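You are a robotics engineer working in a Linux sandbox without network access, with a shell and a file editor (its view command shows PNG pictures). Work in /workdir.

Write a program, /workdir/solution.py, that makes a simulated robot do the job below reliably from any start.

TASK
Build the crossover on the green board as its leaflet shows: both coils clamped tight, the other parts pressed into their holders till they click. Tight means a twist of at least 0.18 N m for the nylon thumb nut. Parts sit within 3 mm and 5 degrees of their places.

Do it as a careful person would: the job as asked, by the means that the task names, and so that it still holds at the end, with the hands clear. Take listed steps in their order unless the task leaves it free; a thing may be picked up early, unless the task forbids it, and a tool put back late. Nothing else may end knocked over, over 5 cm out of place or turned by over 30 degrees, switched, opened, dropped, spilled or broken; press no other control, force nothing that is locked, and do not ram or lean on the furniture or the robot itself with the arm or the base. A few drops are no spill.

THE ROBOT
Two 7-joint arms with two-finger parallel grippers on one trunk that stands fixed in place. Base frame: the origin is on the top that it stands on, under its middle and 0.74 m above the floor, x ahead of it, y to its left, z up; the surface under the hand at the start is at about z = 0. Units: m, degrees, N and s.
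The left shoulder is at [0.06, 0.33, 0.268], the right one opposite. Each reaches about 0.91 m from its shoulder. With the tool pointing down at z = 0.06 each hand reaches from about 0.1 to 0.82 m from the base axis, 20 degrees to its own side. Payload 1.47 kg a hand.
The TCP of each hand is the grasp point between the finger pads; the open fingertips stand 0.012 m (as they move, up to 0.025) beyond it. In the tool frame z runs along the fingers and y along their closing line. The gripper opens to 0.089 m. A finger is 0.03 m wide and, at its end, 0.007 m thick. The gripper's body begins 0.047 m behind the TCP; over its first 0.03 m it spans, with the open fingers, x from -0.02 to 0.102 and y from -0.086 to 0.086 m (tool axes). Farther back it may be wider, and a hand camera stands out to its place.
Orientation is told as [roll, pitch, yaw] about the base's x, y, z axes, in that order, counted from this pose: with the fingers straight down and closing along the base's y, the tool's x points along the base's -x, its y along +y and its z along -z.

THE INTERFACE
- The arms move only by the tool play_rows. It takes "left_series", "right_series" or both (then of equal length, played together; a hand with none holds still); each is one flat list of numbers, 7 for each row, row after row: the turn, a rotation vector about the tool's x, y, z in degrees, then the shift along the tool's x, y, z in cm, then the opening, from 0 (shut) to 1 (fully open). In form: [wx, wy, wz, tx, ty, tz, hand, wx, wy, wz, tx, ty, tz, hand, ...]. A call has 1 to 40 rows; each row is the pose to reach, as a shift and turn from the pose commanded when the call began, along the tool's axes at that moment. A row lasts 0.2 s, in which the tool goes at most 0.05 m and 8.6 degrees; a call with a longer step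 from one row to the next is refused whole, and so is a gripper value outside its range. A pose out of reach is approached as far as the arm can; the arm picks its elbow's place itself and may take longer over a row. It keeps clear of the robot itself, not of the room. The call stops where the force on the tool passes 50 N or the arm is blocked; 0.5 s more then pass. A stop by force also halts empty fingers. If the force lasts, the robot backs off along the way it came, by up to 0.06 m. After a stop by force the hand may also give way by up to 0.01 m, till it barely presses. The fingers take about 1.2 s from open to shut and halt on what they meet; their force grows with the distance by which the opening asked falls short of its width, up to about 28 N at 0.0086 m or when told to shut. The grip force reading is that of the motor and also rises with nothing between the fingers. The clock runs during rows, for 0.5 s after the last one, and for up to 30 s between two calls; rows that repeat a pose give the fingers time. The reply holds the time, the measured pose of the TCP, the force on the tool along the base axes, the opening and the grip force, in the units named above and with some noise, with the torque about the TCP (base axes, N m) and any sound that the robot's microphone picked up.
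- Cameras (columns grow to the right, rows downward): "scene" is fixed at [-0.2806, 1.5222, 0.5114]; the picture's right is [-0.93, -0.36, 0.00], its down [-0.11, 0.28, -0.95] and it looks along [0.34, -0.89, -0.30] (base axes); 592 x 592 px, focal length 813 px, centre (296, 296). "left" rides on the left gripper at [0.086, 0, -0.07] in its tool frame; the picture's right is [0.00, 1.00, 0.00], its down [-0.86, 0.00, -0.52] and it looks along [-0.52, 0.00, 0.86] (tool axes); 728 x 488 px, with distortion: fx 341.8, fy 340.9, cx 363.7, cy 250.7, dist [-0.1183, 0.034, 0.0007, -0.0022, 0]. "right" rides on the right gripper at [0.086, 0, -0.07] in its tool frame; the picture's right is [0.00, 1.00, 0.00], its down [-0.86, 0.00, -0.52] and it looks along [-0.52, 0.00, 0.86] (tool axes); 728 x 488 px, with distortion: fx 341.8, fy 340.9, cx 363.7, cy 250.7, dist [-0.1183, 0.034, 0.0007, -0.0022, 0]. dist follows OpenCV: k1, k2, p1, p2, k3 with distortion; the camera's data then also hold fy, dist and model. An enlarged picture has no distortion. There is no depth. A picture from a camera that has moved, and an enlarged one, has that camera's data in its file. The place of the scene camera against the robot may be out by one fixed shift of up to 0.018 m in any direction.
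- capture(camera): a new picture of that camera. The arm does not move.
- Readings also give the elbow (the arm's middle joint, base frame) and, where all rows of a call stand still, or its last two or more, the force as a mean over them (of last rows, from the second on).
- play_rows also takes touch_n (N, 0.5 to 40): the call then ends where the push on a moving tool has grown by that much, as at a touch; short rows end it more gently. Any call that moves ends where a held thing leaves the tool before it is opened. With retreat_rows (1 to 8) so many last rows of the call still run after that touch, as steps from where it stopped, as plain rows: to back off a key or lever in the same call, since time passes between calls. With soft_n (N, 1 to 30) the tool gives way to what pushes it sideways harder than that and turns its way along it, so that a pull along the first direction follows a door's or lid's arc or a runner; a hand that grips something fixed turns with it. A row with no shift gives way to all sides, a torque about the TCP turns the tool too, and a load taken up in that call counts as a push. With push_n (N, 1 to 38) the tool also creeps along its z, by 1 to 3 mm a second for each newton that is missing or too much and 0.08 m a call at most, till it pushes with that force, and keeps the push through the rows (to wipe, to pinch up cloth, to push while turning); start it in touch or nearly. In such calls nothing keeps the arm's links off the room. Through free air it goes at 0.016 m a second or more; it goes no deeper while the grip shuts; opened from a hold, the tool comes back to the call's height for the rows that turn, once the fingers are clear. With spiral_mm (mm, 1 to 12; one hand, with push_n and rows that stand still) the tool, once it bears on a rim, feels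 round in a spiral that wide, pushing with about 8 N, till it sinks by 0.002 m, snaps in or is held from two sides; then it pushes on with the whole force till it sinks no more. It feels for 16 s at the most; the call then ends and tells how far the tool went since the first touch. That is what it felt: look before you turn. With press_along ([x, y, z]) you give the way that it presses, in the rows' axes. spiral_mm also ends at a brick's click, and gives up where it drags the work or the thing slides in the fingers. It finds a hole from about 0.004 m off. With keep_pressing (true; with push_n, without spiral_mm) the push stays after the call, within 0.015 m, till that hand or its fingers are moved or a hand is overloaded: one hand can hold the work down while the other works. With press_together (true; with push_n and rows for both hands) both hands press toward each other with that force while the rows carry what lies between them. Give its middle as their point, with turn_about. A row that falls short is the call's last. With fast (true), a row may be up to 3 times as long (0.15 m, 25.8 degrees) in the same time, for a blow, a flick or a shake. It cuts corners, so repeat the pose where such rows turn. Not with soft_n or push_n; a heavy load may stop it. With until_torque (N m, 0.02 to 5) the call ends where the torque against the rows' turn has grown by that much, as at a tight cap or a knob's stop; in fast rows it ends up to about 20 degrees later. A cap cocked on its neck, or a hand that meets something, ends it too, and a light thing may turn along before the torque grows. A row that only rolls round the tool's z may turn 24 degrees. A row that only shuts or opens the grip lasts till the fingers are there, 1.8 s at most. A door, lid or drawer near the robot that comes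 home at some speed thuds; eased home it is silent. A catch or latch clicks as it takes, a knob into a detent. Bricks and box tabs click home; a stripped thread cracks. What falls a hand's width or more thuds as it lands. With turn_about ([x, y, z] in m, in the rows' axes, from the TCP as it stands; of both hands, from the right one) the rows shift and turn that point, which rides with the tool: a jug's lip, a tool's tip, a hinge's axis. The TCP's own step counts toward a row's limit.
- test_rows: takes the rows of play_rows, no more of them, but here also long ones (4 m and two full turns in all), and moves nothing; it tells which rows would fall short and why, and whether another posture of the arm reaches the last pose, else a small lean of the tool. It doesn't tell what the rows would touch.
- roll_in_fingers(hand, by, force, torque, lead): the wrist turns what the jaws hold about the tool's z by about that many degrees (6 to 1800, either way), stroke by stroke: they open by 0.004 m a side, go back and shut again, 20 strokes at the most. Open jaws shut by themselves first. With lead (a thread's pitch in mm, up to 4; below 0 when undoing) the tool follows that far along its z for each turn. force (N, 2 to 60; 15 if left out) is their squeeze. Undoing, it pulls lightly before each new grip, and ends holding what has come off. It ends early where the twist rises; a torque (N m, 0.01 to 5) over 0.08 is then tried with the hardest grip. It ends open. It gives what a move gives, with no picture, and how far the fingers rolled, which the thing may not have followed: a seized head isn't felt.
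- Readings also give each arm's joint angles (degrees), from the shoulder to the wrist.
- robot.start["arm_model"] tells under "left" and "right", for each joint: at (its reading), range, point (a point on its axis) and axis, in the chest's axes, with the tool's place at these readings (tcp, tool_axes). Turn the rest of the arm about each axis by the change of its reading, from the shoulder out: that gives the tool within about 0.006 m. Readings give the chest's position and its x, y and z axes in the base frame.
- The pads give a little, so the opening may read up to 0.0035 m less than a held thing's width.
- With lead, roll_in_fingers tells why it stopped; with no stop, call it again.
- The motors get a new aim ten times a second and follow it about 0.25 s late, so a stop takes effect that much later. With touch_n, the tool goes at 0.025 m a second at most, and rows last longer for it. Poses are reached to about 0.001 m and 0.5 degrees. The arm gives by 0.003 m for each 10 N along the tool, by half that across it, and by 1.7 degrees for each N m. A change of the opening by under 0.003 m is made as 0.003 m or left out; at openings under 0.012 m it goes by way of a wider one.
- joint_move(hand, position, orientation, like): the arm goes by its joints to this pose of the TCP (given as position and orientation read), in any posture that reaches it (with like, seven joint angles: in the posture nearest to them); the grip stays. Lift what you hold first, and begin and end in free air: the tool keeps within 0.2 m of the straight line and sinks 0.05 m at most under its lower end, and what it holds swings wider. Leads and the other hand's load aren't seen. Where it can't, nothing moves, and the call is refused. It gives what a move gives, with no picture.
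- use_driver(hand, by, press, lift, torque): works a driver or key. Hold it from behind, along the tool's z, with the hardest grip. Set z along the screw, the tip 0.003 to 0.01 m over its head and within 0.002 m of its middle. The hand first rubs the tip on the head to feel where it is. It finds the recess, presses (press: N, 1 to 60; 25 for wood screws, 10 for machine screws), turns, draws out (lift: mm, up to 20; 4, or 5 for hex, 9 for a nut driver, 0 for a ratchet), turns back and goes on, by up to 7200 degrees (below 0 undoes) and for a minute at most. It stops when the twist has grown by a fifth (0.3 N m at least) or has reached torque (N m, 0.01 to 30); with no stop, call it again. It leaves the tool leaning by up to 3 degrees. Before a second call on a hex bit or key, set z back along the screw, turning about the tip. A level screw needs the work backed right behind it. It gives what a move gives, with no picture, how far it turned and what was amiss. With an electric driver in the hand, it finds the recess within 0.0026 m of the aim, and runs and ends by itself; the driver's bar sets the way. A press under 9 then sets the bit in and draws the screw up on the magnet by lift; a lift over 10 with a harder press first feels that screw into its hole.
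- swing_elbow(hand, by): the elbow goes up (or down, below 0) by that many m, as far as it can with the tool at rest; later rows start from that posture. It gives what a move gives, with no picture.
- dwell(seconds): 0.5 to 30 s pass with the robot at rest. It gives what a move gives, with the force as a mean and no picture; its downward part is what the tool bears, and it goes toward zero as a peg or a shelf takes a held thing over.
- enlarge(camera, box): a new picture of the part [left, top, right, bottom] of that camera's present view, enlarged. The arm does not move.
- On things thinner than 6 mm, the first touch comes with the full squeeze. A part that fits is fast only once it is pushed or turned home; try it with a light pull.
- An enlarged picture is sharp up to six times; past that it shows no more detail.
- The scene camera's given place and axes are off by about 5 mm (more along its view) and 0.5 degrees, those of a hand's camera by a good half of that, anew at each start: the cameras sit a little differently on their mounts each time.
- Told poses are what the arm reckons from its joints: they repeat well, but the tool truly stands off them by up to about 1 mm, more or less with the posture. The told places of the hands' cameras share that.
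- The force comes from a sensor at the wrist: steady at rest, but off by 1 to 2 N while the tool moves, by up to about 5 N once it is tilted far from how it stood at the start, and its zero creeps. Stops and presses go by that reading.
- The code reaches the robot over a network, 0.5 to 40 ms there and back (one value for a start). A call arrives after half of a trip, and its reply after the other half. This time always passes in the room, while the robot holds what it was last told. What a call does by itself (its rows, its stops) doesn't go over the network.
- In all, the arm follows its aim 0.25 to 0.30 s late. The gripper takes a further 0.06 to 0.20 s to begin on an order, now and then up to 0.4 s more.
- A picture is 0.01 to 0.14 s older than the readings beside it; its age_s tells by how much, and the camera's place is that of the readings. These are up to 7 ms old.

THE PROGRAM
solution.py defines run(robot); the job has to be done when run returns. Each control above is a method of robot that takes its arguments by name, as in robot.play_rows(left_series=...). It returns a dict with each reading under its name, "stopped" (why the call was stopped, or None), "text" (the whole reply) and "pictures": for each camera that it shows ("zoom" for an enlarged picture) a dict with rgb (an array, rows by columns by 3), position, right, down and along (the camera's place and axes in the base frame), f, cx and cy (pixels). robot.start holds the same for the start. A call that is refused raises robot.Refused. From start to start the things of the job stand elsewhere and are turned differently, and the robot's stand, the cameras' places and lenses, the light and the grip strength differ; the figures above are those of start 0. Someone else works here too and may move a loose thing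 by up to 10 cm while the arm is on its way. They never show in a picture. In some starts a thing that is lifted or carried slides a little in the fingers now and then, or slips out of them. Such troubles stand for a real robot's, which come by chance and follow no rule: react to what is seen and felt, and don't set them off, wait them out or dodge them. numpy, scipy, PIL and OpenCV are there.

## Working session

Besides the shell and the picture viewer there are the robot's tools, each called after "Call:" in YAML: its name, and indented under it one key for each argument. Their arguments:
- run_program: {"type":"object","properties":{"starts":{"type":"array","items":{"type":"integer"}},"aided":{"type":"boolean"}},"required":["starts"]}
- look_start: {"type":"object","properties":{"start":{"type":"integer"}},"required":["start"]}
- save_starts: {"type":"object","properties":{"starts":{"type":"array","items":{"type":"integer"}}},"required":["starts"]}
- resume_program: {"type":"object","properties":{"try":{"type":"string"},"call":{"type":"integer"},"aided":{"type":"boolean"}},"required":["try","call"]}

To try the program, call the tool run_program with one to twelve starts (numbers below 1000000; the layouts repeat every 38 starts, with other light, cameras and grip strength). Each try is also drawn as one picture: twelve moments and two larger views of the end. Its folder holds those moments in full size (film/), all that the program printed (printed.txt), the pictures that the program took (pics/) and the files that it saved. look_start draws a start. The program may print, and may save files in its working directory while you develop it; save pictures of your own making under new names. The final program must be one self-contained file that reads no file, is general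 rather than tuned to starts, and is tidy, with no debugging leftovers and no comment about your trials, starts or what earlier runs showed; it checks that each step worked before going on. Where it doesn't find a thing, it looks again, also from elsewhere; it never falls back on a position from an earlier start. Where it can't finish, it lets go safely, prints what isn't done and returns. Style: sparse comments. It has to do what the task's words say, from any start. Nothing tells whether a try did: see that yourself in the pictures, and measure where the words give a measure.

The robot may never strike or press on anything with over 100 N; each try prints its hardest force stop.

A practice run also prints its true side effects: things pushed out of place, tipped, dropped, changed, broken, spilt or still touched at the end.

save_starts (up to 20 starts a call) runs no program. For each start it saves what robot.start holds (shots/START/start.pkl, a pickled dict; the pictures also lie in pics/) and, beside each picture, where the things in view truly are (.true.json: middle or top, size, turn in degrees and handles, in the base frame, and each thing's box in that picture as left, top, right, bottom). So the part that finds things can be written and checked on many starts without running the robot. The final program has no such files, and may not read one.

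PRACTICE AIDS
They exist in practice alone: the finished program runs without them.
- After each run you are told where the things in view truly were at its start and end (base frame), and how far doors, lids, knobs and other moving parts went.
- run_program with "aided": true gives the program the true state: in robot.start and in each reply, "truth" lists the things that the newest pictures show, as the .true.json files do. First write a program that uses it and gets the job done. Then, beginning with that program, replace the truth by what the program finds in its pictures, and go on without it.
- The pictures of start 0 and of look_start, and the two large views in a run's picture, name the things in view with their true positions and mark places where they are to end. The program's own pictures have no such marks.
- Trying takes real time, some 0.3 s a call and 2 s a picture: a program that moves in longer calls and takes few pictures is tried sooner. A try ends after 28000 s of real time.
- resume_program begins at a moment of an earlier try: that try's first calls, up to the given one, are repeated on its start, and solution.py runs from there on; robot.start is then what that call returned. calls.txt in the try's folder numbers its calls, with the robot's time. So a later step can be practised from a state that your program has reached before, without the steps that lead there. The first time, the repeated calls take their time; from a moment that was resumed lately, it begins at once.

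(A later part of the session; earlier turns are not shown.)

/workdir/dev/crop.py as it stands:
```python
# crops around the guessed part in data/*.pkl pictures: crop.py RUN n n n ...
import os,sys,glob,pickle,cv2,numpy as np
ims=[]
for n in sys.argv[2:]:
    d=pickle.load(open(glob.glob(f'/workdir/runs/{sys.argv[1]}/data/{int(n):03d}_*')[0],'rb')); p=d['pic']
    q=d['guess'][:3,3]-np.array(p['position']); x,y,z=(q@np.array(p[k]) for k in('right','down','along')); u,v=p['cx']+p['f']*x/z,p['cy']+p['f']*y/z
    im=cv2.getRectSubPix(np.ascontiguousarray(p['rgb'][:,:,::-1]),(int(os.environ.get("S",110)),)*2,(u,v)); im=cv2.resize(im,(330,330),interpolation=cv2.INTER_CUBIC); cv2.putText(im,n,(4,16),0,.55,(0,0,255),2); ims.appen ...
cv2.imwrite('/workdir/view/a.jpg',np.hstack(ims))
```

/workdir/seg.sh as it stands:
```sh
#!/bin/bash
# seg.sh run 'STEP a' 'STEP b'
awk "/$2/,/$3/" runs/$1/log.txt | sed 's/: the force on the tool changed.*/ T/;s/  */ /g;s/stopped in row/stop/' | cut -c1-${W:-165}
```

```bash
cd /workdir; cat src/c_vision.py
```

```text
# ---------------------------------------------------------------- pictures

MARGIN = 50
NEAR = np.ones((5, 5), np.uint8)
BEVEL = {'disc': 0.0001, 'box': 0.00023, 'can': 0.001}
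HUB = (0.018, 0.018, 0.004)
COMPASS = np.array([heading(yaw)[:2] for yaw in np.arange(0, 360, 22.5)])
HALF_TURN = np.array([turn(yaw * Z) for yaw in range(0, 180, 6)])
FLIP = turn(180 * Y)
FULL_EDGE = 16000
DARK, DIM, BRIGHT = range(3)
TABLE, GREY, GREEN, BLUE, RED, ORANGE, YELLOW = range(7)
# Each hue as logarithms of red and blue over green, counted from the table's.
PALETTE = {
    TABLE: [(0, 0), (0.04, -0.08)],
    GREY: [(-0.14, 0.25)],
    GREEN: [(-0.38, 0.07), (-0.7, -0.08)],
    BLUE: [(-0.3, 0.62), (-0.55, 0.82)],
    RED: [(0.3, 0.17), (0.7, 0.03), (1.2, 0.08)],
    ORANGE: [(0.27, -0.22), (0.45, -0.6), (0.52, -1.1)],
    YELLOW: [(-0.08, -0.45), (0, -0.8), (0.08, -1.2)],
}


def sample(image, pixels):
    grid = np.float32(pixels).reshape(-1, pixels.shape[-2], 2)
    values = cv2.remap(image, grid, None, cv2.INTER_NEAREST if image.dtype == np.uint8 else cv2.INTER_LINEAR)
    return values.reshape(pixels.shape[:-1] + image.shape[2:])


def grown(mask, pixels):
    brush = cv2.getStructuringElement(cv2.MORPH_ELLIPSE, (2 * abs(pixels) + 1,) * 2)
    return (cv2.dilate if pixels > 0 else cv2.erode)(np.uint8(mask), brush) > 0


class View:
    """A picture from a hand's camera, without distortion."""

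    def __init__(self, picture, arm, arms):
        self.arm, self.tool, rgb = arm, arm.tool, picture['rgb']
        self.focal = np.array([picture['f'], picture.get('fy', picture['f'])])
        self.centre = np.array([picture['cx'], picture['cy']])
        self.filled = np.ones(rgb.shape[:2], np.uint8)
        if 'dist' in picture:
            lens = np.vstack([np.c_[np.diag(self.focal), self.centre], Z])
            size = tuple(side + 2 * MARGIN for side in rgb.shape[1::-1])
            maps = cv2.initUndistortRectifyMap(lens, np.array(picture['dist']), None,
                                               lens + np.outer(X + Y, MARGIN * Z), size, cv2.CV_32FC1)
            rgb = cv2.remap(rgb, *maps, cv2.INTER_CUBIC, borderMode=cv2.BORDER_REPLICATE)
            self.filled, self.centre = cv2.remap(self.filled, *maps, cv2.INTER_NEAREST), self.centre + MARGIN
        self.rgb, self.masks = rgb, {}
        self.balls = [each.balls(each.joints[None], each.width) for each in arms]
        self.fixed = TRUNK + arms[0].pedestal + arms[1].pedestal

    @property
    def camera(self):
        return self.tool @ self.arm.mount

    @property
    def eye(self):
        return self.camera[:3, 3]

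    def project(self, points):
        local = placed(inverse(self.camera), points)
        return local[..., :2] / np.maximum(local[..., 2:], 0.01) * self.focal + self.centre

    def on_level(self, pixels, height):
        rays = np.insert((pixels - self.centre) / self.focal, 2, 1, -1) @ self.camera[:3, :3].T
        return self.eye + rays * (height - self.eye[2]) / np.minimum(rays[..., 2:], -0.01)

    def cover(self, solids):
        mask = np.zeros_like(self.filled)
        for solid in solids:
            points = placed(solid.pose, corners(solid))
            points = points[(points - self.eye) @ self.camera[:3, 2] > 0.02]
            if len(points) > 2:
                cv2.fillConvexPoly(mask, cv2.convexHull(np.int32(self.project(points) * 8)), 1, shift=3)
        return mask > 0

    @cached_property
    def shown(self):
        """Where the picture is not taken up by the robot."""
        mask = self.filled & ~self.cover(self.fixed)
        for middles, radii in self.balls:
            depths = (middles[0] - self.eye) @ self.camera[:3, 2]
            for pixel, radius, depth in zip(self.project(middles[0]), radii, depths):
                if depth > radius + 0.02:
                    cv2.circle(mask, np.int32(pixel), int(self.focal[0] * (radius + 2 * MM) / depth), 0, -1)
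        return mask

    def values(self, channels=slice(3)):
        return cv2.GaussianBlur(np.float32(self.rgb[..., channels]) + 12, (0, 0), 0.8)

    def chroma(self):
        tones = np.log(self.values())
        return tones[..., ::2] - tones[..., 1:2]

    def steps(self):
        """Gradients of the tones, with their angles doubled so that both ways across an edge count alike."""
        steps = np.zeros((2, *self.filled.shape), np.float32)
        for values in map(self.values, range(3)):
            level = cv2.dilate(values, NEAR) + cv2.erode(values, NEAR)
            right, down = (cv2.Sobel(values, -1, *order, scale=1 / 4) / level for order in ((1, 0), (0, 1)))
            steps += right ** 2 - down ** 2, 2 * right * down
        return steps / 3

    @cached_property
    def steepness(self):
        return np.sqrt(cv2.magnitude(*self.steps()))

    @cached_property
    def edges(self):
        """A pyramid of the edges, in which weak and strong ones peak alike."""
        peaks = cv2.dilate(self.steepness, NEAR)
        levels = [np.int16(np.dstack(FULL_EDGE * self.steps() / (peaks ** 2 + 0.018 ** 2)))]
        while len(levels) < 5:
            levels.append(cv2.pyrDown(levels[-1]))
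        return levels

    @cached_property
    def hues(self):
        red, blue = cv2.split(self.chroma() - self.arm.table_chroma)
        hues, least = np.zeros_like(self.filled), np.inf
        for hue, colours in PALETTE.items():
            misfit = np.min([(red - r) ** 2 + (blue - b) ** 2 for r, b in colours], 0)
            hues[misfit < least], least = hue, np.minimum(misfit, least)
        return hues

    def contrast(self, values):
        """Logarithm of the values over those of the table nearby."""
        tones, table = np.log(values), np.float32(self.hues == TABLE) + 1e-3
        sums = [cv2.GaussianBlur(cv2.resize(image, None, fx=1 / 8, fy=1 / 8, interpolation=cv2.INTER_AREA), (0, 0), 4)
                for image in (tones * table, table)]
        return tones - cv2.resize(sums[0] / sums[1], tones.shape[::-1])

    @cached_property
    def shades(self):
        return np.uint8(np.digitize(self.contrast(self.values().max(2)), (-1, 0.1)))

    @cached_property
    def unlike_table(self):
        red, green, blue = (self.contrast(self.values(channel)) for channel in range(3))
        lighter, tinted = np.max([red, green, blue], 0) > 0.18, np.hypot(red - green, blue - green) > 0.16
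        return lighter | tinted | (self.shades == DARK)


# ---------------------------------------------------------------- fitting shapes to edges

def ring(radius, height, count=48):
    angles = np.linspace(0, 2 * np.pi, count + 1)
    return np.c_[radius * np.cos(angles), radius * np.sin(angles), np.full(count + 1, height)]


def corners(solid):
    if solid.round:
        return np.vstack([ring(solid.round, side * solid.half[2], 24) for side in (1, -1)])
    return np.array(list(product((1, -1), repeat=3))) * solid.half


def pieces(line):
    return np.stack([line[:-1], line[1:]], 1)


def straight(start, end, pitch):
    return pieces(np.linspace(start, end, int(np.linalg.norm(end - start) / pitch) + 4)[1:-1])


def outline(solid, eye, pitch=0.002):
    """The edges of a solid that face the eye, in short pieces."""
    eye, half, lines = placed(inverse(solid.pose), eye), solid.half, []
    if solid.round:
        for side in (1, -1):
            arcs = pieces(ring(solid.round, side * half[2], int(2 * np.pi * solid.round / pitch) + 8))
            lines.append(arcs[(side * eye[2] > half[2]) | (arcs.mean(1)[:, :2] @ eye[:2] > solid.round ** 2)])
            swing = side * np.arccos(solid.round / max(np.hypot(*eye[:2]), solid.round))
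            foot = solid.round * heading(np.degrees(np.arctan2(eye[1], eye[0]) + swing))
            lines.append(straight(foot - half * Z, foot + half * Z, pitch)[:None if swing else 0])
    else:
        for axis, *sides in product(range(3), (1, -1), (1, -1)):
            outward, way = np.roll((0, *sides), axis), np.roll(X, axis)
            if (outward * eye > half).any():
                lines.append(straight((outward - way) * half, (outward + way) * half, pitch))
    return placed(solid.pose, np.vstack(lines))


def polygon(*points):
    return np.vstack([np.linspace(start, end, 4)[:-1] for start, end in zip(points, points[1:])] + [points[-1]]) * MM


def fittings(kind):
    """Outlines of the holes and metal pieces on a part, each with the normal of its face."""
    length, depth, height = np.array(kind.size) / 2
    if kind.shape == 'disc':
        return [(ring(0.0028 if kind is NUT else 0.0033, side * height, 12), side * Z) for side in (1, -1)]
    if kind.shape == 'can':
        return [(ring(length - 0.0025, height, 32), Z)]
    contact = polygon((0, 3, 2), (0, 3, 6), (0, -3, 6), (0, -3, 2))
    lines = [(contact + (side * length, 0, -height), side * X) for side in (1, -1)]
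    for x in (0.006, -0.006) if kind is PLUG else ():
        hole = polygon((-2.75, 0, 0), (2.75, 0, 0), (2.75, 0, 5.5), (-2.75, 0, 5.5), (-2.75, 0, 0))
        lines += [(hole + (x, side * depth, 0), side * Y) for side in (1, -1)]
        lines.append((ring(0.0026, height + 0.0003, 10) + x * X, Z))
    return lines


def lettering(kind):
    """Points in the band of print on a part, each with the normal of its face."""
    length, depth, height = kind.size
    if kind.shape == 'can':
        return [(normal * length / 2 + (0.16 * height + z) * Z, normal) for normal in ring(1, 0, 40) for z in (MM, -MM)]
    spots = product((1, -1), np.arange(-0.3 * length, 0.3 * length, 0.0015), (MM, -MM)) if kind is not PLUG else ()
    return [((x, side * depth / 2, 0.23 * height + z), side * Y) for side, x, z in spots]


def nut_edges(eye):
    """The knurled head, and the near side of the hub as far as the head leaves it in sight."""
    head_size = np.subtract(NUT.size, (MM, MM, HUB[2]))
    head = outline(block(shift(HUB[2] / 2 * Z), head_size, True), eye)
    hub = outline(block(shift(-head_size[2] / 2 * Z), HUB, True), eye)
    middles = hub.mean(1)
    open_to_view = (middles[:, 2] + head_size[2] / 2 - HUB[2] / 2) / HUB[2] < -2 * unit(eye)[2]
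    return np.vstack([head, hub[open_to_view & (middles[:, :2] @ eye[:2] > 0)]])


def can_edges(size, eye):
    """A can's edges; its near end shows the inner edge of the bevel."""
    bevel = BEVEL['can']
    edges = outline(block(np.eye(4), size - 2 * bevel * Z, True), eye)
    near = (np.abs(edges[..., 2] * np.sign(eye[2]) - size[2] / 2 + bevel) < 1e-6).all(1) & (abs(eye[2]) > size[2] / 2)
    edges[near] *= 1 + 2 * bevel * np.array((-1, -1, 1)) / size
    return edges


def part_edges(kind, matrix, eye, plain):
    """The edges of a part that face the eye; when plain, without the marks that tell which way round it is."""
    local, size = placed(inverse(matrix), eye), np.array(kind.size)
    if kind is NUT:
        edges = nut_edges(local)
    elif kind.shape == 'can':
        edges = can_edges(size, local)
    else:
        edges = outline(block(np.eye(4), size - 2 * BEVEL[kind.shape], kind.shape == 'disc'), local)
    if not plain or kind.shape == 'disc':
        marks = [pieces(line) for line, normal in fittings(kind) if unit(local - line[0]) @ normal > 0.2]
        edges = np.vstack([edges] + marks)
    return placed(matrix, edges)


def silver_evidence(view, kind, matrix, scale):
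    """Whether the top of a can steps down in brightness all round, as at the edge of its silver end."""
    radius, top = kind.size[0] / 2, kind.size[2] / 2
    facing, red = unit(placed(inverse(matrix), view.eye) - top * Z)[2], np.log(view.values(0))
    slips = scale * ground((-2.5, 2.6), (-2.5, 2.6), 0.5).reshape(-1, 1, 3)[..., :2]
    inner, outer = (sample(red, view.project(placed(matrix, ring(radius - inset, top, 24))) + slips)
                    for inset in (0.0035, 0.0016))
    step = np.percentile(inner - outer, 25, axis=1).max()
    enough = 0.4 * (max(facing, 0.3) * min(scale / 2, 1)) ** 2
    return 30 * np.clip(step / enough - 1, -1, 1) * np.interp(facing, (0.2, 0.35), (0, 1))


def mark_evidence(view, kind, matrix):
    """Counts the print and fittings that show where this pose has them, less those that are missing."""
    lines = fittings(kind) if kind.shape == 'box' else []
    marks = lettering(kind) + [(point, normal) for line, normal in lines for point in line]
    points, normals = (np.array(column) for column in zip(*marks))
    facing = (unit(placed(inverse(matrix), view.eye) - points) * normals).sum(1)
    pixels = view.project(placed(matrix, points))
    scale = view.focal[0] * MM / np.linalg.norm(view.eye - matrix[:3, 3])
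    seen = np.clip(sample(view.steepness, pixels + scale / 4 * COMPASS[::2, None]).max(0) / 0.04 - 1, -0.5, 1)
    evidence = seen @ (np.clip(2 * facing - 0.5, 0, 1) * sample(view.filled, pixels))
    if kind.shape == 'can':
        evidence = evidence / 2 + silver_evidence(view, kind, matrix, scale)
    return evidence * min(scale / 2, 1) ** 2


def directed(views, kind, matrix, bias=0):
    """A pose or its flip, whichever the marks bear out, and by how much."""
    if kind.shape == 'disc':
        return matrix, np.inf
    lead = bias + sum(mark_evidence(view, kind, matrix) - mark_evidence(view, kind, matrix @ FLIP) for view in views)
    return matrix if lead >= 0 else matrix @ FLIP, abs(lead)


def rims(board, margin=0.0):
    solids = []
    for kind, _, place in STEPS:
        if kind.shape != 'disc':
            rim, height = 2 * (RIM_WIDTH[kind.shape] + margin), RIM_HEIGHT[kind.shape]
            size = (kind.size[1] + rim, kind.size[0] + rim, height)
            solids.append(block(board @ shift(place + height / 2 * Z), size, kind.shape == 'can'))
    return solids


def board_edges(board, eye):
    sheet = block(board, (*np.multiply(BOARD_HALF, 2), 0))
    mouths = [block(solid.pose @ shift(solid.half * Z), solid.half * (2, 2, 0), solid.round > 0)
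              for solid in rims(board, -0.003)]
    tops = [outline(solid, placed(solid.pose, Z), 0.004) for solid in [sheet] + mouths]
    return np.vstack(tops + [outline(solid, eye, 0.004) for solid in rims(board)])


def evolve(merit, size, count, rounds):
    """The offset, in standard deviations, at which a merit is greatest."""
    random, mean, root = np.random.default_rng(0), np.zeros(size), np.eye(size)
    for number in range(rounds):
        tries = mean + random.normal(size=(count * (1 if number else 3), size)) @ root.T
        best = tries[np.argsort(-merit(tries, root))[:count // 8]]
        root = np.linalg.cholesky((best - mean).T @ (best - mean) / len(best) + 1e-8 * np.eye(size))
        mean = best.mean(0)
    return mean


def align(sights, spread, caution=0.003, count=160, rounds=16):
    """Small moves that lay edges onto those in the pictures, and how well they then lie.

    A sight is a view, the edges' pieces and the frames in which they may move. For each frame the
    spread gives how far, as three shifts and three turns.
    """
    spread, fits = np.ravel(spread), []
    for view, edges, frames in sights:
        points, ends = edges.mean(1), view.project(edges)
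        pixels, (right, down) = view.project(points), (ends[:, 1] - ends[:, 0]).T
        moves = [np.broadcast_to(axis, points.shape) if shifts else np.cross(np.radians(axis), points - matrix[:3, 3])
                 for matrix in frames for shifts in (True, False) for axis in matrix[:3, :3].T]
        slopes = [(view.project(points + 1e-3 * far * move) - pixels) * 1e3 for far, move in zip(spread, moves) if far]
        facing = np.c_[down ** 2 - right ** 2, -2 * right * down] / (np.hypot(right, down)[:, None] + 1e-6)
        if len(edges):
            fits.append((view, np.float32(pixels), np.float32(slopes).reshape(len(slopes), -1), np.float32(facing)))
    length = FULL_EDGE * sum(np.linalg.norm(facing, axis=1).sum() for *_, facing in fits) + 1e-6

    def agreement(tries, root):
        total = np.zeros(len(tries))
        for view, pixels, slopes, facing in fits:
            level = int(np.clip(np.log2(np.sqrt(((root.T @ slopes) ** 2).sum(0).mean()) + 1e-6), 0, 4))
            moved = pixels + (np.float32(tries) @ slopes).reshape(len(tries), -1, 2)
            found = sample(view.edges[level], moved / 2 ** level)
            total += found.reshape(len(tries), -1) @ facing.ravel() * 1.6 ** level
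        return total / length

    size = np.count_nonzero(spread)
    best = evolve(lambda tries, root: agreement(tries, root) - caution * (tries ** 2).sum(1), size, count, rounds)
    offsets = np.zeros(len(spread))
    offsets[spread > 0] = best * spread[spread > 0]
    quality = agreement(best[None], np.zeros((size, size)))[0]
    return [shift(row[:3]) @ turn(row[3:]) for row in offsets.reshape(-1, 6)], quality


def in_sight(view, edges, solids=()):
    return edges[sample(view.shown & ~view.cover(solids), view.project(edges.mean(1))) > 0]


# ---------------------------------------------------------------- finding things

def ground(xs, ys, pitch):
    return np.dstack(np.meshgrid(np.arange(*xs, pitch), np.arange(*ys, pitch), 0, indexing='ij'))


def readings(views, image, points):
    """What each view's image holds at some points; NaN where it does not show them."""
    values = []
    for view in views:
        pixels = view.project(points)
        value = np.float32(sample(image(view), pixels))
        value[sample(view.shown, pixels) == 0] = np.nan
        values.append(value)
    return np.array(values)


def share(values):
    """Mean over the views that show a point."""
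    return np.nansum(values, 0) / np.maximum(np.isfinite(values).sum(0), 1)


def table_chroma(views):
    colours = readings(views, View.chroma, ground((0.1, 0.45), (-0.35, 0.35), 0.01)).reshape(-1, 2)
    middle = np.nanmedian(colours, 0)
    return np.median(colours[np.linalg.norm(colours - middle, axis=1) < 0.1], 0)


def on_table(far, swing):
    return far, far, 0, 0, 0, swing


def fit_board(views, board, spread, solids=()):
    sights = [(view, in_sight(view, board_edges(board, view.eye), solids), [board]) for view in views]
    (move,), quality = align(sights, spread, 0)
    return board @ move, quality


def find_board(views):
    cells = ground((0, 0.7), (-0.7, 0.7), 0.005) + BOARD_TOP * Z
    green = share(readings(views, lambda view: np.uint8(view.hues == GREEN), cells)) > 0.3
    count, labels, stats, _ = cv2.connectedComponentsWithStats(np.uint8(grown(grown(green, 3), -3)))
    if count < 2:
        return None
    patch = cells[labels == 1 + stats[1:, cv2.CC_STAT_AREA].argmax()]
    middle, (first, second), yaw = cv2.minAreaRect(np.float32(patch[:, :2]))
    guesses = [shift((*middle, BOARD_TOP)) @ turn((yaw + 90 * (first > second) + half) * Z) for half in (0, 180)]
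    board, quality = max((fit_board(views, guess, on_table(0.008, 3)) for guess in guesses), key=lambda fit: fit[1])
    return board if quality > 0.15 else None


def calibrate(arm, views, board, solids, swing):
    """Finds how an arm's camera sits on its mount from views of the board; returns where they show the board."""
    for part in (1, 0.5, 0.25):
        sights = [(view, in_sight(view, board_edges(board, view.eye), solids), [board, view.camera]) for view in views]
        spread = part * np.array([on_table(0.003, swing), (0.002,) * 3 + (0.3,) * 3])
        (move, slip), _ = align(sights, spread, 0, 240, 26)
        board, arm.mount = board @ move, arm.mount @ inverse(slip)
    return board


def find_leaflet(views, board):
    """The frame at the middle of the leaflet's foot, if it stands behind the board."""
    half, lean = LEAFLET_SIZE[0] / 2, turn(LEAFLET_LEAN * Y)
    border = np.array([(0, y, 0.012) for y in np.linspace(-half, half, 16)[1:-1]]
                      + [(0, y, z) for y in (0.012 - half, half - 0.012) for z in np.linspace(0.02, 0.12, 6)])
    beside = np.vstack([border[:14] * (1, 1, 0) - 0.012 * X, placed(lean, border[14:] * (1, 1.12, 1))])
    points = np.vstack([placed(lean, border), beside])
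    guess = shift(board[:3, 3] * (1, 1, 0) + 0.2 * X)

    def foot(offset):
        return guess @ shift((0.05 * offset[0], 0.1 * offset[1], 0)) @ turn(8 * offset[2] * Z)

    def merit(tries, _=None):
        hues = readings(views, lambda view: view.hues, np.array([placed(foot(offset), points) for offset in tries]))
        wanted = np.repeat([GREY, TABLE], len(border))
        return share(np.where(np.isnan(hues), np.nan, hues == wanted)).mean(1)

    best = evolve(merit, 3, 200, 10)
    return foot(best) if merit([best])[0] > 0.75 else None


def hub_up(kind, matrix):
    return kind is NUT and matrix[2, 2] < -0.5


def resting(kind):
    """Ways in which a part can rest on the table, leaving out those that look alike."""
    rests = [turn(90 * X), np.eye(4)] + ([turn(90 * Y)] if kind.shape == 'box' else [])
    return [shift(reach_along(kind, rest, Z) * Z) @ rest for rest in rests]


def coloured(view, colour):
    """Where a view has the colour of a kind of part."""
    if colour not in view.masks:
        hues, shades = view.hues, view.shades
        if colour == 'any':
            mask = view.unlike_table
        elif colour == 'white':
            mask = (hues == GREY) & (shades == BRIGHT)
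        elif colour == 'black':
            mask = (hues == GREY) & (shades == DIM) | (shades == DARK)
        elif colour == 'coil':
            mask = (hues == GREY) | (hues == ORANGE) | (shades == DARK)
        else:
            mask = hues == {'green': GREEN, 'blue': BLUE, 'red': RED, 'orange': ORANGE, 'yellow': YELLOW}[colour]
        view.masks = {colour: np.uint8(grown(grown(mask, 2), -2))}
    return view.masks[colour]


def guesses(view, kind, colour, solids):
    """Poses of a part that would explain the blots of a colour in a view, each with its misfit."""
    mask = grown(grown(coloured(view, colour) & view.shown & ~view.cover(solids), -1), 1)
    shape, found = corners(solid_of(kind, np.eye(4))), []
    for contour in cv2.findContours(np.uint8(mask), cv2.RETR_EXTERNAL, cv2.CHAIN_APPROX_SIMPLE)[0]:
        extent = (contour[:, 0] @ COMPASS.T).max(0) + 0.5
        middle = extent @ COMPASS / 8
        place = view.on_level(middle, 0.01)
        scale = view.focal[0] / ((place - view.eye) @ view.camera[:3, 2])
        if scale < 400 or not 0.5 < 2 * (extent - COMPASS @ middle).max() / scale / np.linalg.norm(kind.size) < 1.4:
            continue
        for rest in resting(kind):
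            place = view.on_level(middle, rest[2, 3]) * (1, 1, 0)
            poses = shift(place) @ HALF_TURN @ rest
            errors = extent - (view.project(placed(poses, shape)) @ COMPASS.T).max(1)
            misfits = (errors - errors @ COMPASS @ COMPASS.T / 8).std(1) / scale + np.abs(errors.mean(1)) / scale / 2
            if misfits.min() < 0.004:
                found.append((misfits.min(), poses[misfits.argmin()]))
    return found


def colour_match(view, kind, matrix):
    """How much of the part's colour there is inside its outline, and how much table around it."""
    inside = view.project(placed(matrix, np.array(list(product((-0.3, -0.1, 0.1, 0.3), repeat=3))) * kind.size))
    border = view.project(placed(matrix, corners(solid_of(kind, np.eye(4))))) - inside.mean(0)
    around = inside.mean(0) + 1.35 * (border @ COMPASS.T).max(0)[:, None] * COMPASS
    mask = coloured(view, kind.colour)
    return (sample(mask, inside).mean() - sample(mask & view.shown, around).mean(),
            (sample(view.hues, around) == TABLE).mean())


def shows(view, kind, matrix, solids=()):
    pixels = view.project(placed(matrix, corners(solid_of(kind, np.eye(4)))))
    return sample(view.shown & ~view.cover(solids), pixels).mean() > 0.7


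def fit_part(views, kind, matrix, spread, tool=None):
    """A part's pose near the given one, and how well the views bear it out. With a tool, the spread is in its axes."""
    def refine(matrix, part):
        pivot = pose(np.eye(3) if tool is None else tool[:3, :3], matrix[:3, 3])
        sights = [(view, part_edges(kind, matrix, view.eye, tool is None), [pivot]) for view in views]
        if tool is None:
            sights = [(view, in_sight(view, edges), frames) for view, edges, frames in sights]
        (move,), quality = align(sights, part * np.array(spread), count=32 * np.count_nonzero(spread), rounds=12)
        return pivot @ move @ inverse(pivot) @ matrix, quality

    return max(refine(matrix, 0.3), refine(refine(matrix, 1)[0], 0.3), key=lambda fit: fit[1])


def fit_resting(views, kind, matrix, leaning=False):
    swings = kind.shape == 'box' or abs(matrix[2, 2]) < 0.5
    spread = np.add(on_table(0.004, 8 * swings), leaning * np.array((0, 0, 0.004, 10, 10, 0)))
    fits = [fit_part(views, kind, guess, spread) for guess in ((matrix, matrix @ FLIP) if kind is NUT else (matrix,))]
    # A nut that lies hub up has all the edges of one that lies hub down, and more.
    matrix, quality = max(fits, key=lambda fit: fit[1] * (1 + 0.3 * hub_up(kind, fit[0])))
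    return matrix, quality, *np.mean([colour_match(view, kind, matrix) for view in views], 0)


def fit_held(view, kind, matrix, tool):
    """A held part's pose; a turn, or a move along the line of sight, is believed only on good evidence."""
    moved, quality = fit_part([view], kind, matrix, (0.004, 0.001, 0.004, 0, 0, 0), tool)
    turned, better = fit_part([view], kind, matrix, (0.004, 0.001, 0.004, 2, 6, 2), tool)
    turned = nearest_alike(kind, turned, matrix)
    if better > quality + 0.03 and np.linalg.norm(rotation_of(inverse(matrix) @ turned)) > 5:
        moved, quality = turned, better
    ray, stiffness = unit(moved[:3, 3] - view.eye), np.array((1, 1, 0.15))
    back = (ray * stiffness) @ (matrix - moved)[:3, 3] / ((ray * stiffness) @ ray + 0.4)
    return shift(ray * back) @ moved, quality


def nearest_on_ray(eye, point, other_eye, other_point):
    ways = np.column_stack([point - eye, other_eye - other_point])
    return eye + ways[:, 0] * np.linalg.lstsq(ways, other_eye - eye, rcond=None)[0][0]


# ---------------------------------------------------------------- other things on the table

def bare_table(view, known):
    """Where a view shows the table, or known things that lie low on it."""
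    plain = (view.hues == TABLE) & (np.abs(view.chroma()[..., 0] - view.arm.table_chroma[0]) < 0.13) & (view.shown > 0)
    plain = grown(grown(plain & ~grown(view.steepness > 0.045, 1), -1), 1)
    _, labels, stats, _ = cv2.connectedComponentsWithStats(np.uint8(plain), connectivity=4)
    areas = np.r_[0, stats[1:, cv2.CC_STAT_AREA]]
    return np.uint8(grown((areas > areas.max() / 2)[labels], 2) | view.cover(known))


class Clutter:
    """The space through which no view sees the table, as heights over a grid."""
    CELL = 0.01
    LEVELS = (np.arange(40) + 0.5) * CELL

    def __init__(self, views, known):
        self.cells = ground((0, 0.7), (-0.9, 0.9), self.CELL)
        masks = {view: bare_table(view, known) for view in views}
        self.bare = share(readings(views, masks.get, self.cells)) > 0
        self.heights, standing = np.zeros(self.bare.shape), ~self.bare
        for level in self.LEVELS[self.LEVELS < SURVEY_FLOOR]:
            seen = readings(views, masks.get, self.cells + level * Z)
            standing &= np.isfinite(seen).any(0) & (share(seen) == 0)
            self.heights += standing * self.CELL
        self.heights *= grown(grown(self.heights > 0, -1), 2)
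        self.room = None

    def clear(self, solids):
        near = distances(self.cells, solids).min(-1) < 0.015
        if self.heights[near].any():
            self.heights[near], self.room = 0, None

    def gaps(self, points):
        if self.room is None:
            self.room = (distance_transform_edt(self.LEVELS > self.heights[..., None]) - 0.5) * self.CELL
        index = (points - self.cells[0, 0] - self.LEVELS[0] * Z) / self.CELL
        return map_coordinates(self.room, np.moveaxis(index, -1, 0), order=1, mode='nearest')
```

```bash
cd /workdir; cat dev/at.py | head -20; python3 dev/at.py 036_start190 0.194 0.132 0.032 49 53; grep -c . runs/036_start190/calls.txt; grep -n "83[0-9]\.\|82[5-9]\." runs/036_start190/calls.txt | cut -c1-200
```

```text
# crops around a base-frame point in data/*.pkl pictures that show it: at.py RUN x y z from to
import os,sys,glob,pickle,cv2,numpy as np
run=sys.argv[1]; P=np.array(sys.argv[2:5],float); ims=[]
for n in range(int(sys.argv[5]),int(sys.argv[6])+1):
    d=pickle.load(open(glob.glob(f'/workdir/runs/{run}/data/{n:03d}_*')[0],'rb')); p=d['pic']
    q=P-np.array(p['position']); x,y,z=(q@np.array(p[k]) for k in('right','down','along')); r=(x*x+y*y)/z/z; s=1-.118*r+.034*r*r; u,v=p['cx']+p['f']*s*x/z,p['cy']+p['f']*s*y/z
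    if z<0 or not(0<u<728 and 0<v<488): continue
    im=cv2.getRectSubPix(np.ascontiguousarray(p['rgb'][:,:,::-1]),(int(os.environ.get("S",140)),)*2,(u,v)); im=cv2.resize(im,(300,300),interpolation=cv2.INTER_CUBIC); cv2.putText(im,str(n),(4,16),0,.55,(0,0,255),2); ims.append(im)
ims=ims[:int(os.environ.get('N',5))]
while len(ims)%5: ims.append(ims[0]*0)
cv2.imwrite('/workdir/view/a.jpg',np.vstack([np.hstack(ims[i:i+5]) for i in range(0,len(ims),5)]))
326
274:274 825.7 s joint_move
275:275 825.7 s capture
276:276 827.1 s play_rows
277:277 829.3 s play_rows
278:278 831.0 s play_rows
279:279 838.5 s play_rows
280:280 839.6 s play_rows
```

View /workdir/view/a.jpg

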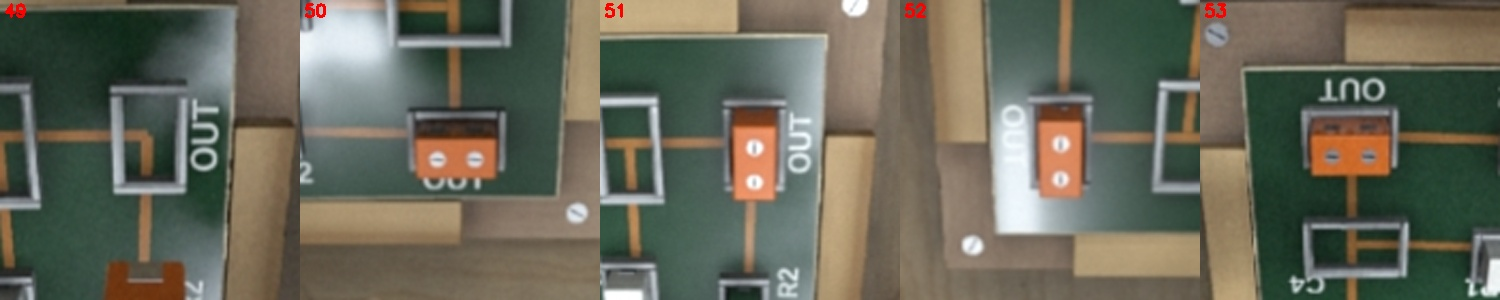

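```bash
cd /workdir; cat runs/0[23]*/log.txt | grep -a "snap" | grep -av "push_n" | sed 's/  */ /g' | cut -c1-220 | head; echo; cat runs/0[23]*/log.txt | grep -ao "heard: [a-z ,]*" | sort | uniq -c; echo; cat runs/03*/log.txt | grep -a "snap" | grep -ao " w[0-9.]* " | sort | uniq -c | sort -k2 | awk '{printf "%s:%s ", $2, $1}'; grep -rn "clicked" src dev/*.py | cut -c1-150
```

```text
    471 heard: snap
     60 heard: snap 
     23 heard: thud
      6 heard: thud 
      1 heard: thud, thud

w0.0:1 w11.8:2 w11.9:15 w12.0:16 w12.1:4 w12.2:2 w13.9:30 w14.0:54 w14.1:32 w15.8:4 w15.9:7 w16.0:17 w16.1:9 w21.5:1 w21.6:3 w21.8:8 w21.9:4 w22.0:26 w22.1:24 w29.4:2 w29.5:3 w29.6:11 w29.7:6 w29.9:5 w30.0:8 w30.1:2 src/d_motion.py:33:        self.floor, self.clicked = SURVEY_FLOOR, False
src/d_motion.py:160:        self.clicked |= 'snap' in reply['text']
src/g_build.py:134:        self.clicked = False
src/g_build.py:184:            if self.clicked:
```

```bash
cd /workdir; for s in 193 195 197 206 209; do echo == $s; grep -a -B7 -A3 "^PRINT" runs/036_start$s/log.txt | sed 's/: the force on the tool changed.*/ T/;s/  */ /g;s/stopped in row/stop/' | cut -c1-170; done
```

```text
== 193
 571.3 play_ r [468. 127.1 108. ] F [0.4 0.1 0.6] w74.5 g0 
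 pic 30 sight
 accept white resistor merit 1.05 sure 52 err [ 0.2 -1.2 0. ] dz0 dy0 tilt 90/90 
 572.9 play_ r [468.8 126.4 108. ] F [0.3 0.1 0.5] w74.5 g0 
 577.3 play_ r {'touch_n': 5} [468.7 127. 30. ] F [-0.6 -0.1 2.5] w74.5 g0 stop 18 (right hand) T
 578.5 play_ r [468.7 126.4 29. ] F [0.1 0.2 0.4] w81.7 g0 
 579.5 play_ r [467.2 126.1 106.5] F [ 0.3 -0.1 0.3] w81.7 g0 
PRINT R1: the hand met something on its way down
 580.9 joint r [464.9 75.8 178.4] F [0.5 0.3 0.2] w81.7 g0 [44, 22, 2, 96, -1, 62, -101] 
 583.4 joint r [ 502.5 -346.7 328.1] F [0.2 0.4 0.6] w81.7 g0 [-2, -7, 0, 108, 0, 79, -80] 
 585.2 joint r [ 239.8 -539.8 400.3] F [0.1 0.3 0.8] w81.7 g0 [-50, -36, 0, 121, 0, 96, -60] 
== 195
 pic 40 sight
 accept plug merit 0.78 sure 26 err [-0.3 -0.5 0. ] dz0 dy0 tilt 90/90 
 739.9 play_ r [456.4 110. 111.2] F [-0.3 -0.4 -0.4] w40.0 g0 
 744.1 play_ r {'touch_n': 5} [456.7 109.5 26.6] F [-0.6 -0.4 -0.3] w40.0 g0 
 745.4 play_ r [456.7 109.4 26.5] F [-0.4 0. -0.1] w0.0 g23 
 746.8 play_ r [456.7 109.4 26.5] F [-0.5 -0.3 -0.3] w40.0 g0 
 747.9 play_ r [456.1 109.1 111.2] F [-0.3 -0.2 -0.8] w40.0 g0 
PRINT IN: the fingers did not close on the plug
 749.1 joint r [456.7 109.6 111.9] F [-0.6 -0.1 -0.4] w40.0 g0 [48, 30, 0, 96, 0, 54, 48] 
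 749.8 play_ r [456.6 109.6 111.9] F [-0.4 -0.2 -0.4] w40.0 g0 
 pic 41 sight
== 197
 188.1 play_ r {'touch_n': 5} [ 330.7 -394.2 26.8] F [0. 0. 0.3] w40.4 g0 
 189.2 play_ r [ 330.7 -394.2 26.8] F [0.1 0.1 0.4] w25.2 g28 
 190.4 play_ r [ 330.2 -394.2 112. ] F [ 0.4 -0.1 -0.1] w25.2 g28 
 193.7 joint r [ 335.3 -100.7 161.1] F [ 0.4 -0.1 -0.1] w25.2 g28 [38, -16, 2, 145, 1, 51, 49] 
 pic 25 seat
 held q0.31 slid [ -7.9 0.2 -16.2] rot [0. 0. 0.] SLID
 inhand thumb nut err [ -8.8 0.1 -16.5] dz0 dy0 tilt 0/0 BIGERR board [ 0.3 -0.5]
PRINT L1: the thumb nut has slid in the fingers
 pic 26 held
 held q0.28 slid [1.7 1.8 0.5] rot [0. 0. 0.] 
 inhand thumb nut err [ -7.1 1.9 -16. ] dz0 dy0 tilt 0/0 BIGERR board [0. 0.]
--
 410.4 play_ r {'touch_n': 5} [348.6 145.6 27.5] F [0.3 0.2 0.2] w41.3 g0 
 411.8 play_ r [348.7 145.5 27.3] F [ 0.4 -0.1 0.3] w25.2 g28 
 413.0 play_ r [348.6 144.7 112.6] F [ 0.6 -0.3 -0.2] w25.2 g28 
 415.5 joint r [ 342.3 -268. 153.6] F [ 0.2 -0.1 -0.3] w25.2 g28 [12, -31, 0, 158, 0, 53, 3] 
 pic 30 seat
 held q0.32 slid [-6.8 0.2 -7.3] rot [-0.4 10.1 0. ] SLID
 inhand thumb nut err [-7.2 0.3 -7.4] dz10 dy0 tilt 10/0 BIGERR board [0. 0.1]
PRINT L2: the thumb nut has slid in the fingers
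 pic 31 held
 held q0.30 slid [-3.1 -0. 2.6] rot [0. 0. 0.] SLID
 inhand thumb nut err [-10.2 0.3 -4.8] dz10 dy0 tilt 10/0 BIGERR board [0. 0.]
== 206
 150.1 play_ l [ 413.4 -235.8 113.7] F [-0.1 -0.2 0.2] w57.5 g0 
 pic 22 sight
 accept small coil merit 0.59 sure inf err [ 0.1 -0.2 0. ] dz0 dy0 tilt 0/0 
 152.0 play_ l [ 413.4 -235.7 113.7] F [ 0. -0.1 0.2] w57.5 g0 
 156.1 play_ l {'touch_n': 5} [ 413.7 -235.7 42. ] F [-0.4 0.1 1.4] w57.5 g0 stop 18 (left hand) T
 157.5 play_ l [ 413.7 -235.6 41.9] F [-0.1 -0.3 0.4] w65.5 g0 
 158.7 play_ l [ 412.9 -236.3 114.7] F [ 0. -0.3 0.1] w65.5 g0 
PRINT L2: the hand met something on its way down
 160.6 joint l [ 413.6 -235.7 113.9] F [-0.1 -0.2 0.2] w65.5 g0 [58, 46, 0, 68, 0, 65, 74] 
 161.8 play_ l [ 413.8 -235.7 113.8] F [ 0. -0.4 0.4] w57.5 g0 
 pic 23 sight
--
 accept small coil merit 0.66 sure inf err [ 0.9 -0.4 -0. ] dz0 dy0 tilt 0/0 
 167.1 play_ l [ 402.4 -184.8 113.9] F [-0.4 -0.1 0. ] w57.5 g0 
 171.3 play_ l {'touch_n': 5} [ 402.4 -185. 28.8] F [ 0.1 -0.2 0.4] w57.5 g0 
 173.3 play_ l [ 402.4 -185. 29. ] F [ 0.3 -0.2 0.6] w43.7 g27 
 174.5 play_ l [ 401.6 -184.7 113.6] F [-0.3 0.1 -0.9] w43.7 g28 
 176.8 joint l [357.9 -90. 135.3] F [-0.1 -0.3 -0.1] w13.7 g2 [53, 14, 2, 115, 0, 50, 101] heard: thud | stopped (left hand): the held thing left the tool; the commanded 
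 177.6 play_ l [358.2 -90.3 135.3] F [ 0.1 -0.6 0.1] w0.0 g23 
PRINT L2: the small coil slipped out of the left hand
 SEARCH small coil [357.9 -90.9 116.5]
 179.9 joint l [357.9 -90.3 200.3] F [ 0.1 -0.8 0.1] w0.0 g22 [53, 10, 1, 110, 0, 60, 55] 
 181.9 play_ l [358.1 -90.2 200. ] F [ 0. -0.8 0.1] w88.4 g0 
--
 accept red capacitor merit 1.07 sure 39 err [ 0.4 -0.4 0. ] dz1 dy0 tilt 90/90 
 947.2 play_ r [ 235. -217.9 112.9] F [ 0. -0.6 -0.2] w56.1 g0 
 951.2 play_ r {'touch_n': 5} [ 224.7 -221.3 28.6] F [ 0. -0.6 -0.3] w56.1 g0 
 953.1 play_ r [ 224.7 -221.3 28.8] F [ 0. -0.5 0.2] w42.0 g27 
 954.3 play_ r [ 235.1 -218.7 112.9] F [-0.1 -0.6 -0.6] w42.0 g27 
 958.6 joint r [ 225.8 -181.9 124.4] F [ 0. -0.5 0.1] w17.6 g1 [32, -47, 11, 172, 10, 55, -111] heard: thud | stopped (right hand): the held thing left the tool; the comm
 959.4 play_ r [ 225.5 -182.2 124.2] F [-0.2 -0.5 0. ] w0.0 g23 
PRINT C3: the red capacitor slipped out of the right hand
 SEARCH red capacitor [ 228.1 -184.2 106.9]
 963.5 joint r [ 228.6 -184.4 199.7] F [-0.1 -0.4 -0.2] w0.0 g23 [40, -53, 1, 162, 1, 71, 40] 
 965.7 play_ r [ 228.5 -184.4 200.2] F [ 0. -0.3 -0.2] w88.4 g0 
== 209
 pic 22 sight
 accept small coil merit 0.72 sure inf err [-0.8 0.3 0. ] dz0 dy0 tilt 0/0 
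 141.5 play_ l [ 343.6 -124.8 113.7] F [-0.3 0.3 -0.2] w58.5 g0 
 145.5 play_ l {'touch_n': 5} [ 342.9 -124.7 28.9] F [0. 0.3 0. ] w58.5 g0 
 147.3 play_ l [ 343. -124.6 28.9] F [-0.1 0.3 -0.1] w0.0 g23 
 148.9 play_ l [ 343. -124.6 28.8] F [ 0. 0.3 -0.1] w58.1 g0 
 150.1 play_ l [ 343.1 -124. 113.6] F [ 0.2 0.4 -0.1] w58.1 g0 
PRINT L2: the fingers did not close on the small coil
 151.8 joint l [ 343.3 -124.3 113.5] F [ 0.3 0.2 -0.4] w58.1 g0 [57, 20, 1, 111, 0, 49, 119] 
 152.6 play_ l [ 343.3 -124.3 113.5] F [ 0.3 0.3 -0.4] w58.1 g0 
 pic 23 sight
```

```bash
cd /workdir; W=200 ./seg.sh 036_start206 'STEP L2 small' 'STEP L1 thumb' | tail -32; grep -a "inhand thumb nut" -B1 runs/03[3-6]*/log.txt | grep -a held | sed 's/  */ /g; s/log.txt-//' | awk '{printf "%s %s | ", substr($1,6,12), $3}'; S=220 python3 dev/crop.py 036_start197 25 26 30 31
```

```text
 207.1 play_ r [ 375.5 -142.4 110.3] F [ 0. 0. -0.1] w58.0 g0 
 pic 29 sight
 accept small coil merit 0.68 sure inf err [-0.1 -0.3 -1.3] dz47 dy0 tilt 24/26 
 208.7 play_ r [ 375.5 -142.4 110.3] F [-0.4 0.1 0. ] w58.0 g0 
 212.7 play_ r {'touch_n': 5} [ 374.8 -142.2 24.8] F [ 0. 0.2 -0.1] w58.0 g0 
 214.7 play_ r [ 374.7 -142.2 24.8] F [ 0.2 -0.1 0.1] w43.3 g27 
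 215.9 play_ r [ 374.6 -142.7 110.2] F [ 0.1 0. -1.4] w43.3 g27 
 pic 30 held
 held q0.49 slid [-4.1 -0. 1.4] rot [0. 0. 0.] SLID
 inhand small coil err [-4.9 -0.5 2.4] dz47 dy0 tilt 24/26 BIGERR board [0. 0.]
 219.2 joint r [ 375.1 -201.8 111.2] F [-0.2 -0.4 -1.4] w43.3 g27 [18, 4, 6, 131, -3, 68, -5] 
 220.2 play_ r [ 359.8 -210.5 58.6] F [-0.2 -0.6 -1.1] w43.3 g27 
 223.3 play_ r {'touch_n': 3} [ 360.1 -210.7 28.2] F [-0.2 -0.7 0.8] w43.3 g27 stop 12 (right hand) T
 224.5 play_ r [ 360.1 -210.7 28.1] F [-0.2 -0.7 0.2] w57.5 g0 
 225.7 play_ r [ 374.9 -201.2 111.6] F [ 0.1 -0.7 -0.1] w57.5 g0 
 227.8 joint r [ 360. -210.8 114.2] F [0.2 0.3 0. ] w57.5 g0 [21, -18, 0, 156, 0, 42, 1] 
 228.6 play_ r [ 359.9 -210.8 114.2] F [0.1 0.1 0.1] w57.5 g0 
 pic 31 sight
 accept small coil merit 0.67 sure inf err [-0.2 0.3 0. ] dz0 dy0 tilt 0/0 
 230.2 play_ r [ 362.6 -208.7 114. ] F [ 0. 0. -0.3] w57.5 g0 
 234.2 play_ r {'touch_n': 5} [ 362.5 -208.9 29. ] F [-0.3 -0.2 -0.2] w57.5 g0 
 236.2 play_ r [ 362.4 -209. 29. ] F [-0.3 -0.2 0.2] w44.1 g27 
 237.4 play_ r [ 362.7 -208.9 113.6] F [ 0.1 -0.1 -1.4] w44.1 g27 
 239.4 joint r [342.8 -67.6 134.8] F [-0.3 0.1 -1.4] w44.1 g27 [42, -8, 1, 142, 0, 46, -7] 
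 pic 32 seat
 held q0.62 slid [ 0.2 -0. -0.5] rot [0. 0. 0.] 
 inhand small coil err [ 0.7 -0.4 -0.3] dz0 dy0 tilt 0/0 board [-1.4 0.8]
 240.9 play_ r [340.9 -68.4 90.4] F [ 0. -0.1 -1.1] w44.1 g28 
 246.0 play_ r {'touch_n': 4} [341.8 -68.2 50.1] F [-0.2 0. -0.1] w44.1 g27 stop 22 (right hand) T
 247.0 play_ r [341.8 -68.2 50. ] F [ 0. 0.1 -0.2] w52.5 g0 
 248.2 play_ r [341.4 -68.7 134.3] F [ 0.1 -0.1 -0.1] w52.5 g0 
STEP L1 thumb nut cpu 72
033_start102 q0.33 | 033_start102 q0.33 | 033_start102 q0.40 | 033_start114 q0.30 | 033_start114 q0.34 | 033_start117 q0.29 | 033_start117 q0.37 | 033_start117 q0.44 | 033_start123 q0.38 | 033_start123 q0.38 | 033_start125 q0.38 | 033_start125 q0.37 | 033_start125 q0.36 | 033_start125 q0.38 | 033_start95/ q0.29 | 033_start95/ q0.32 | 033_start96/ q0.32 | 033_start96/ q0.35 | 033_start98/ q0.36 | 033_start98/ q0.35 | 033_start98/ q0.35 | 033_start98/ q0.35 | 034_start129 q0.39 | 034_start130 q0.22 | 034_start130 q0.32 | 034_start130 q0.31 | 034_start130 q0.31 | 034_start130 q0.22 | 034_start130 q0.23 | 034_start130 q0.22 | 034_start130 q0.25 | 034_start130 q0.24 | 034_start130 q0.32 | 034_start130 q0.38 | 034_start130 q0.35 | 034_start130 q0.41 | 034_start130 q0.42 | 034_start130 q0.45 | 034_start130 q0.32 | 034_start137 q0.36 | 034_start137 q0.36 | 034_start137 q0.34 | 034_start137 q0.35 | 034_start137 q0.33 | 034_start137 q0.29 | 034_start137 q0.33 | 034_start143 q0.31 | 034_start143 q0.31 | 034_start143 q0.27 | 034_start143 q0.33 | 034_start143 q0.32 | 034_start143 q0.28 | 034_start143 q0.39 | 034_start143 q0.42 | 034_start143 q0.41 | 034_start143 q0.40 | 034_start143 q0.43 | 034_start143 q0.33 | 034_start143 q0.33 | 034_start143 q0.35 | 034_start143 q0.42 | 035_start130 q0.34 | 035_start134 q0.43 | 035_start134 q0.31 | 035_start134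 q0.34 | 035_start137 q0.49 | 035_start137 q0.35 | 035_start137 q0.30 | 035_start137 q0.39 | 035_start137 q0.40 | 035_start143 q0.31 | 035_start143 q0.40 | 035_start143 q0.35 | 035_start143 q0.32 | 035_start143 q0.24 | 035_start143 q0.35 | 035_start143 q0.34 | 035_start152 q0.40 | 035_start152 q0.34 | 035_start152 q0.41 | 035_start157 q0.43 | 035_start157 q0.30 | 035_start157 q0.39 | 035_start157 q0.41 | 035_start157 q0.40 | 035_start163 q0.41 | 035_start163 q0.32 | 035_start170 q0.36 | 035_start170 q0.30 | 035_start170 q0.29 | 035_start170 q0.34 | 036_start190 q0.28 | 036_start190 q0.29 | 036_start193 q0.39 | 036_start193 q0.40 | 036_start193 q0.44 | 036_start195 q0.41 | 036_start195 q0.42 | 036_start195 q0.38 | 036_start197 q0.31 | 036_start197 q0.28 | 036_start197 q0.27 | 036_start197 q0.32 | 036_start197 q0.30 | 036_start197 q0.39 | 036_start201 q0.35 | 036_start201 q0.47 | 036_start203 q0.39 | 036_start203 q0.39 | 036_start206 q0.35 | 036_start206 q0.44 | 036_start209 q0.35 | 036_start209 q0.45 | 
```

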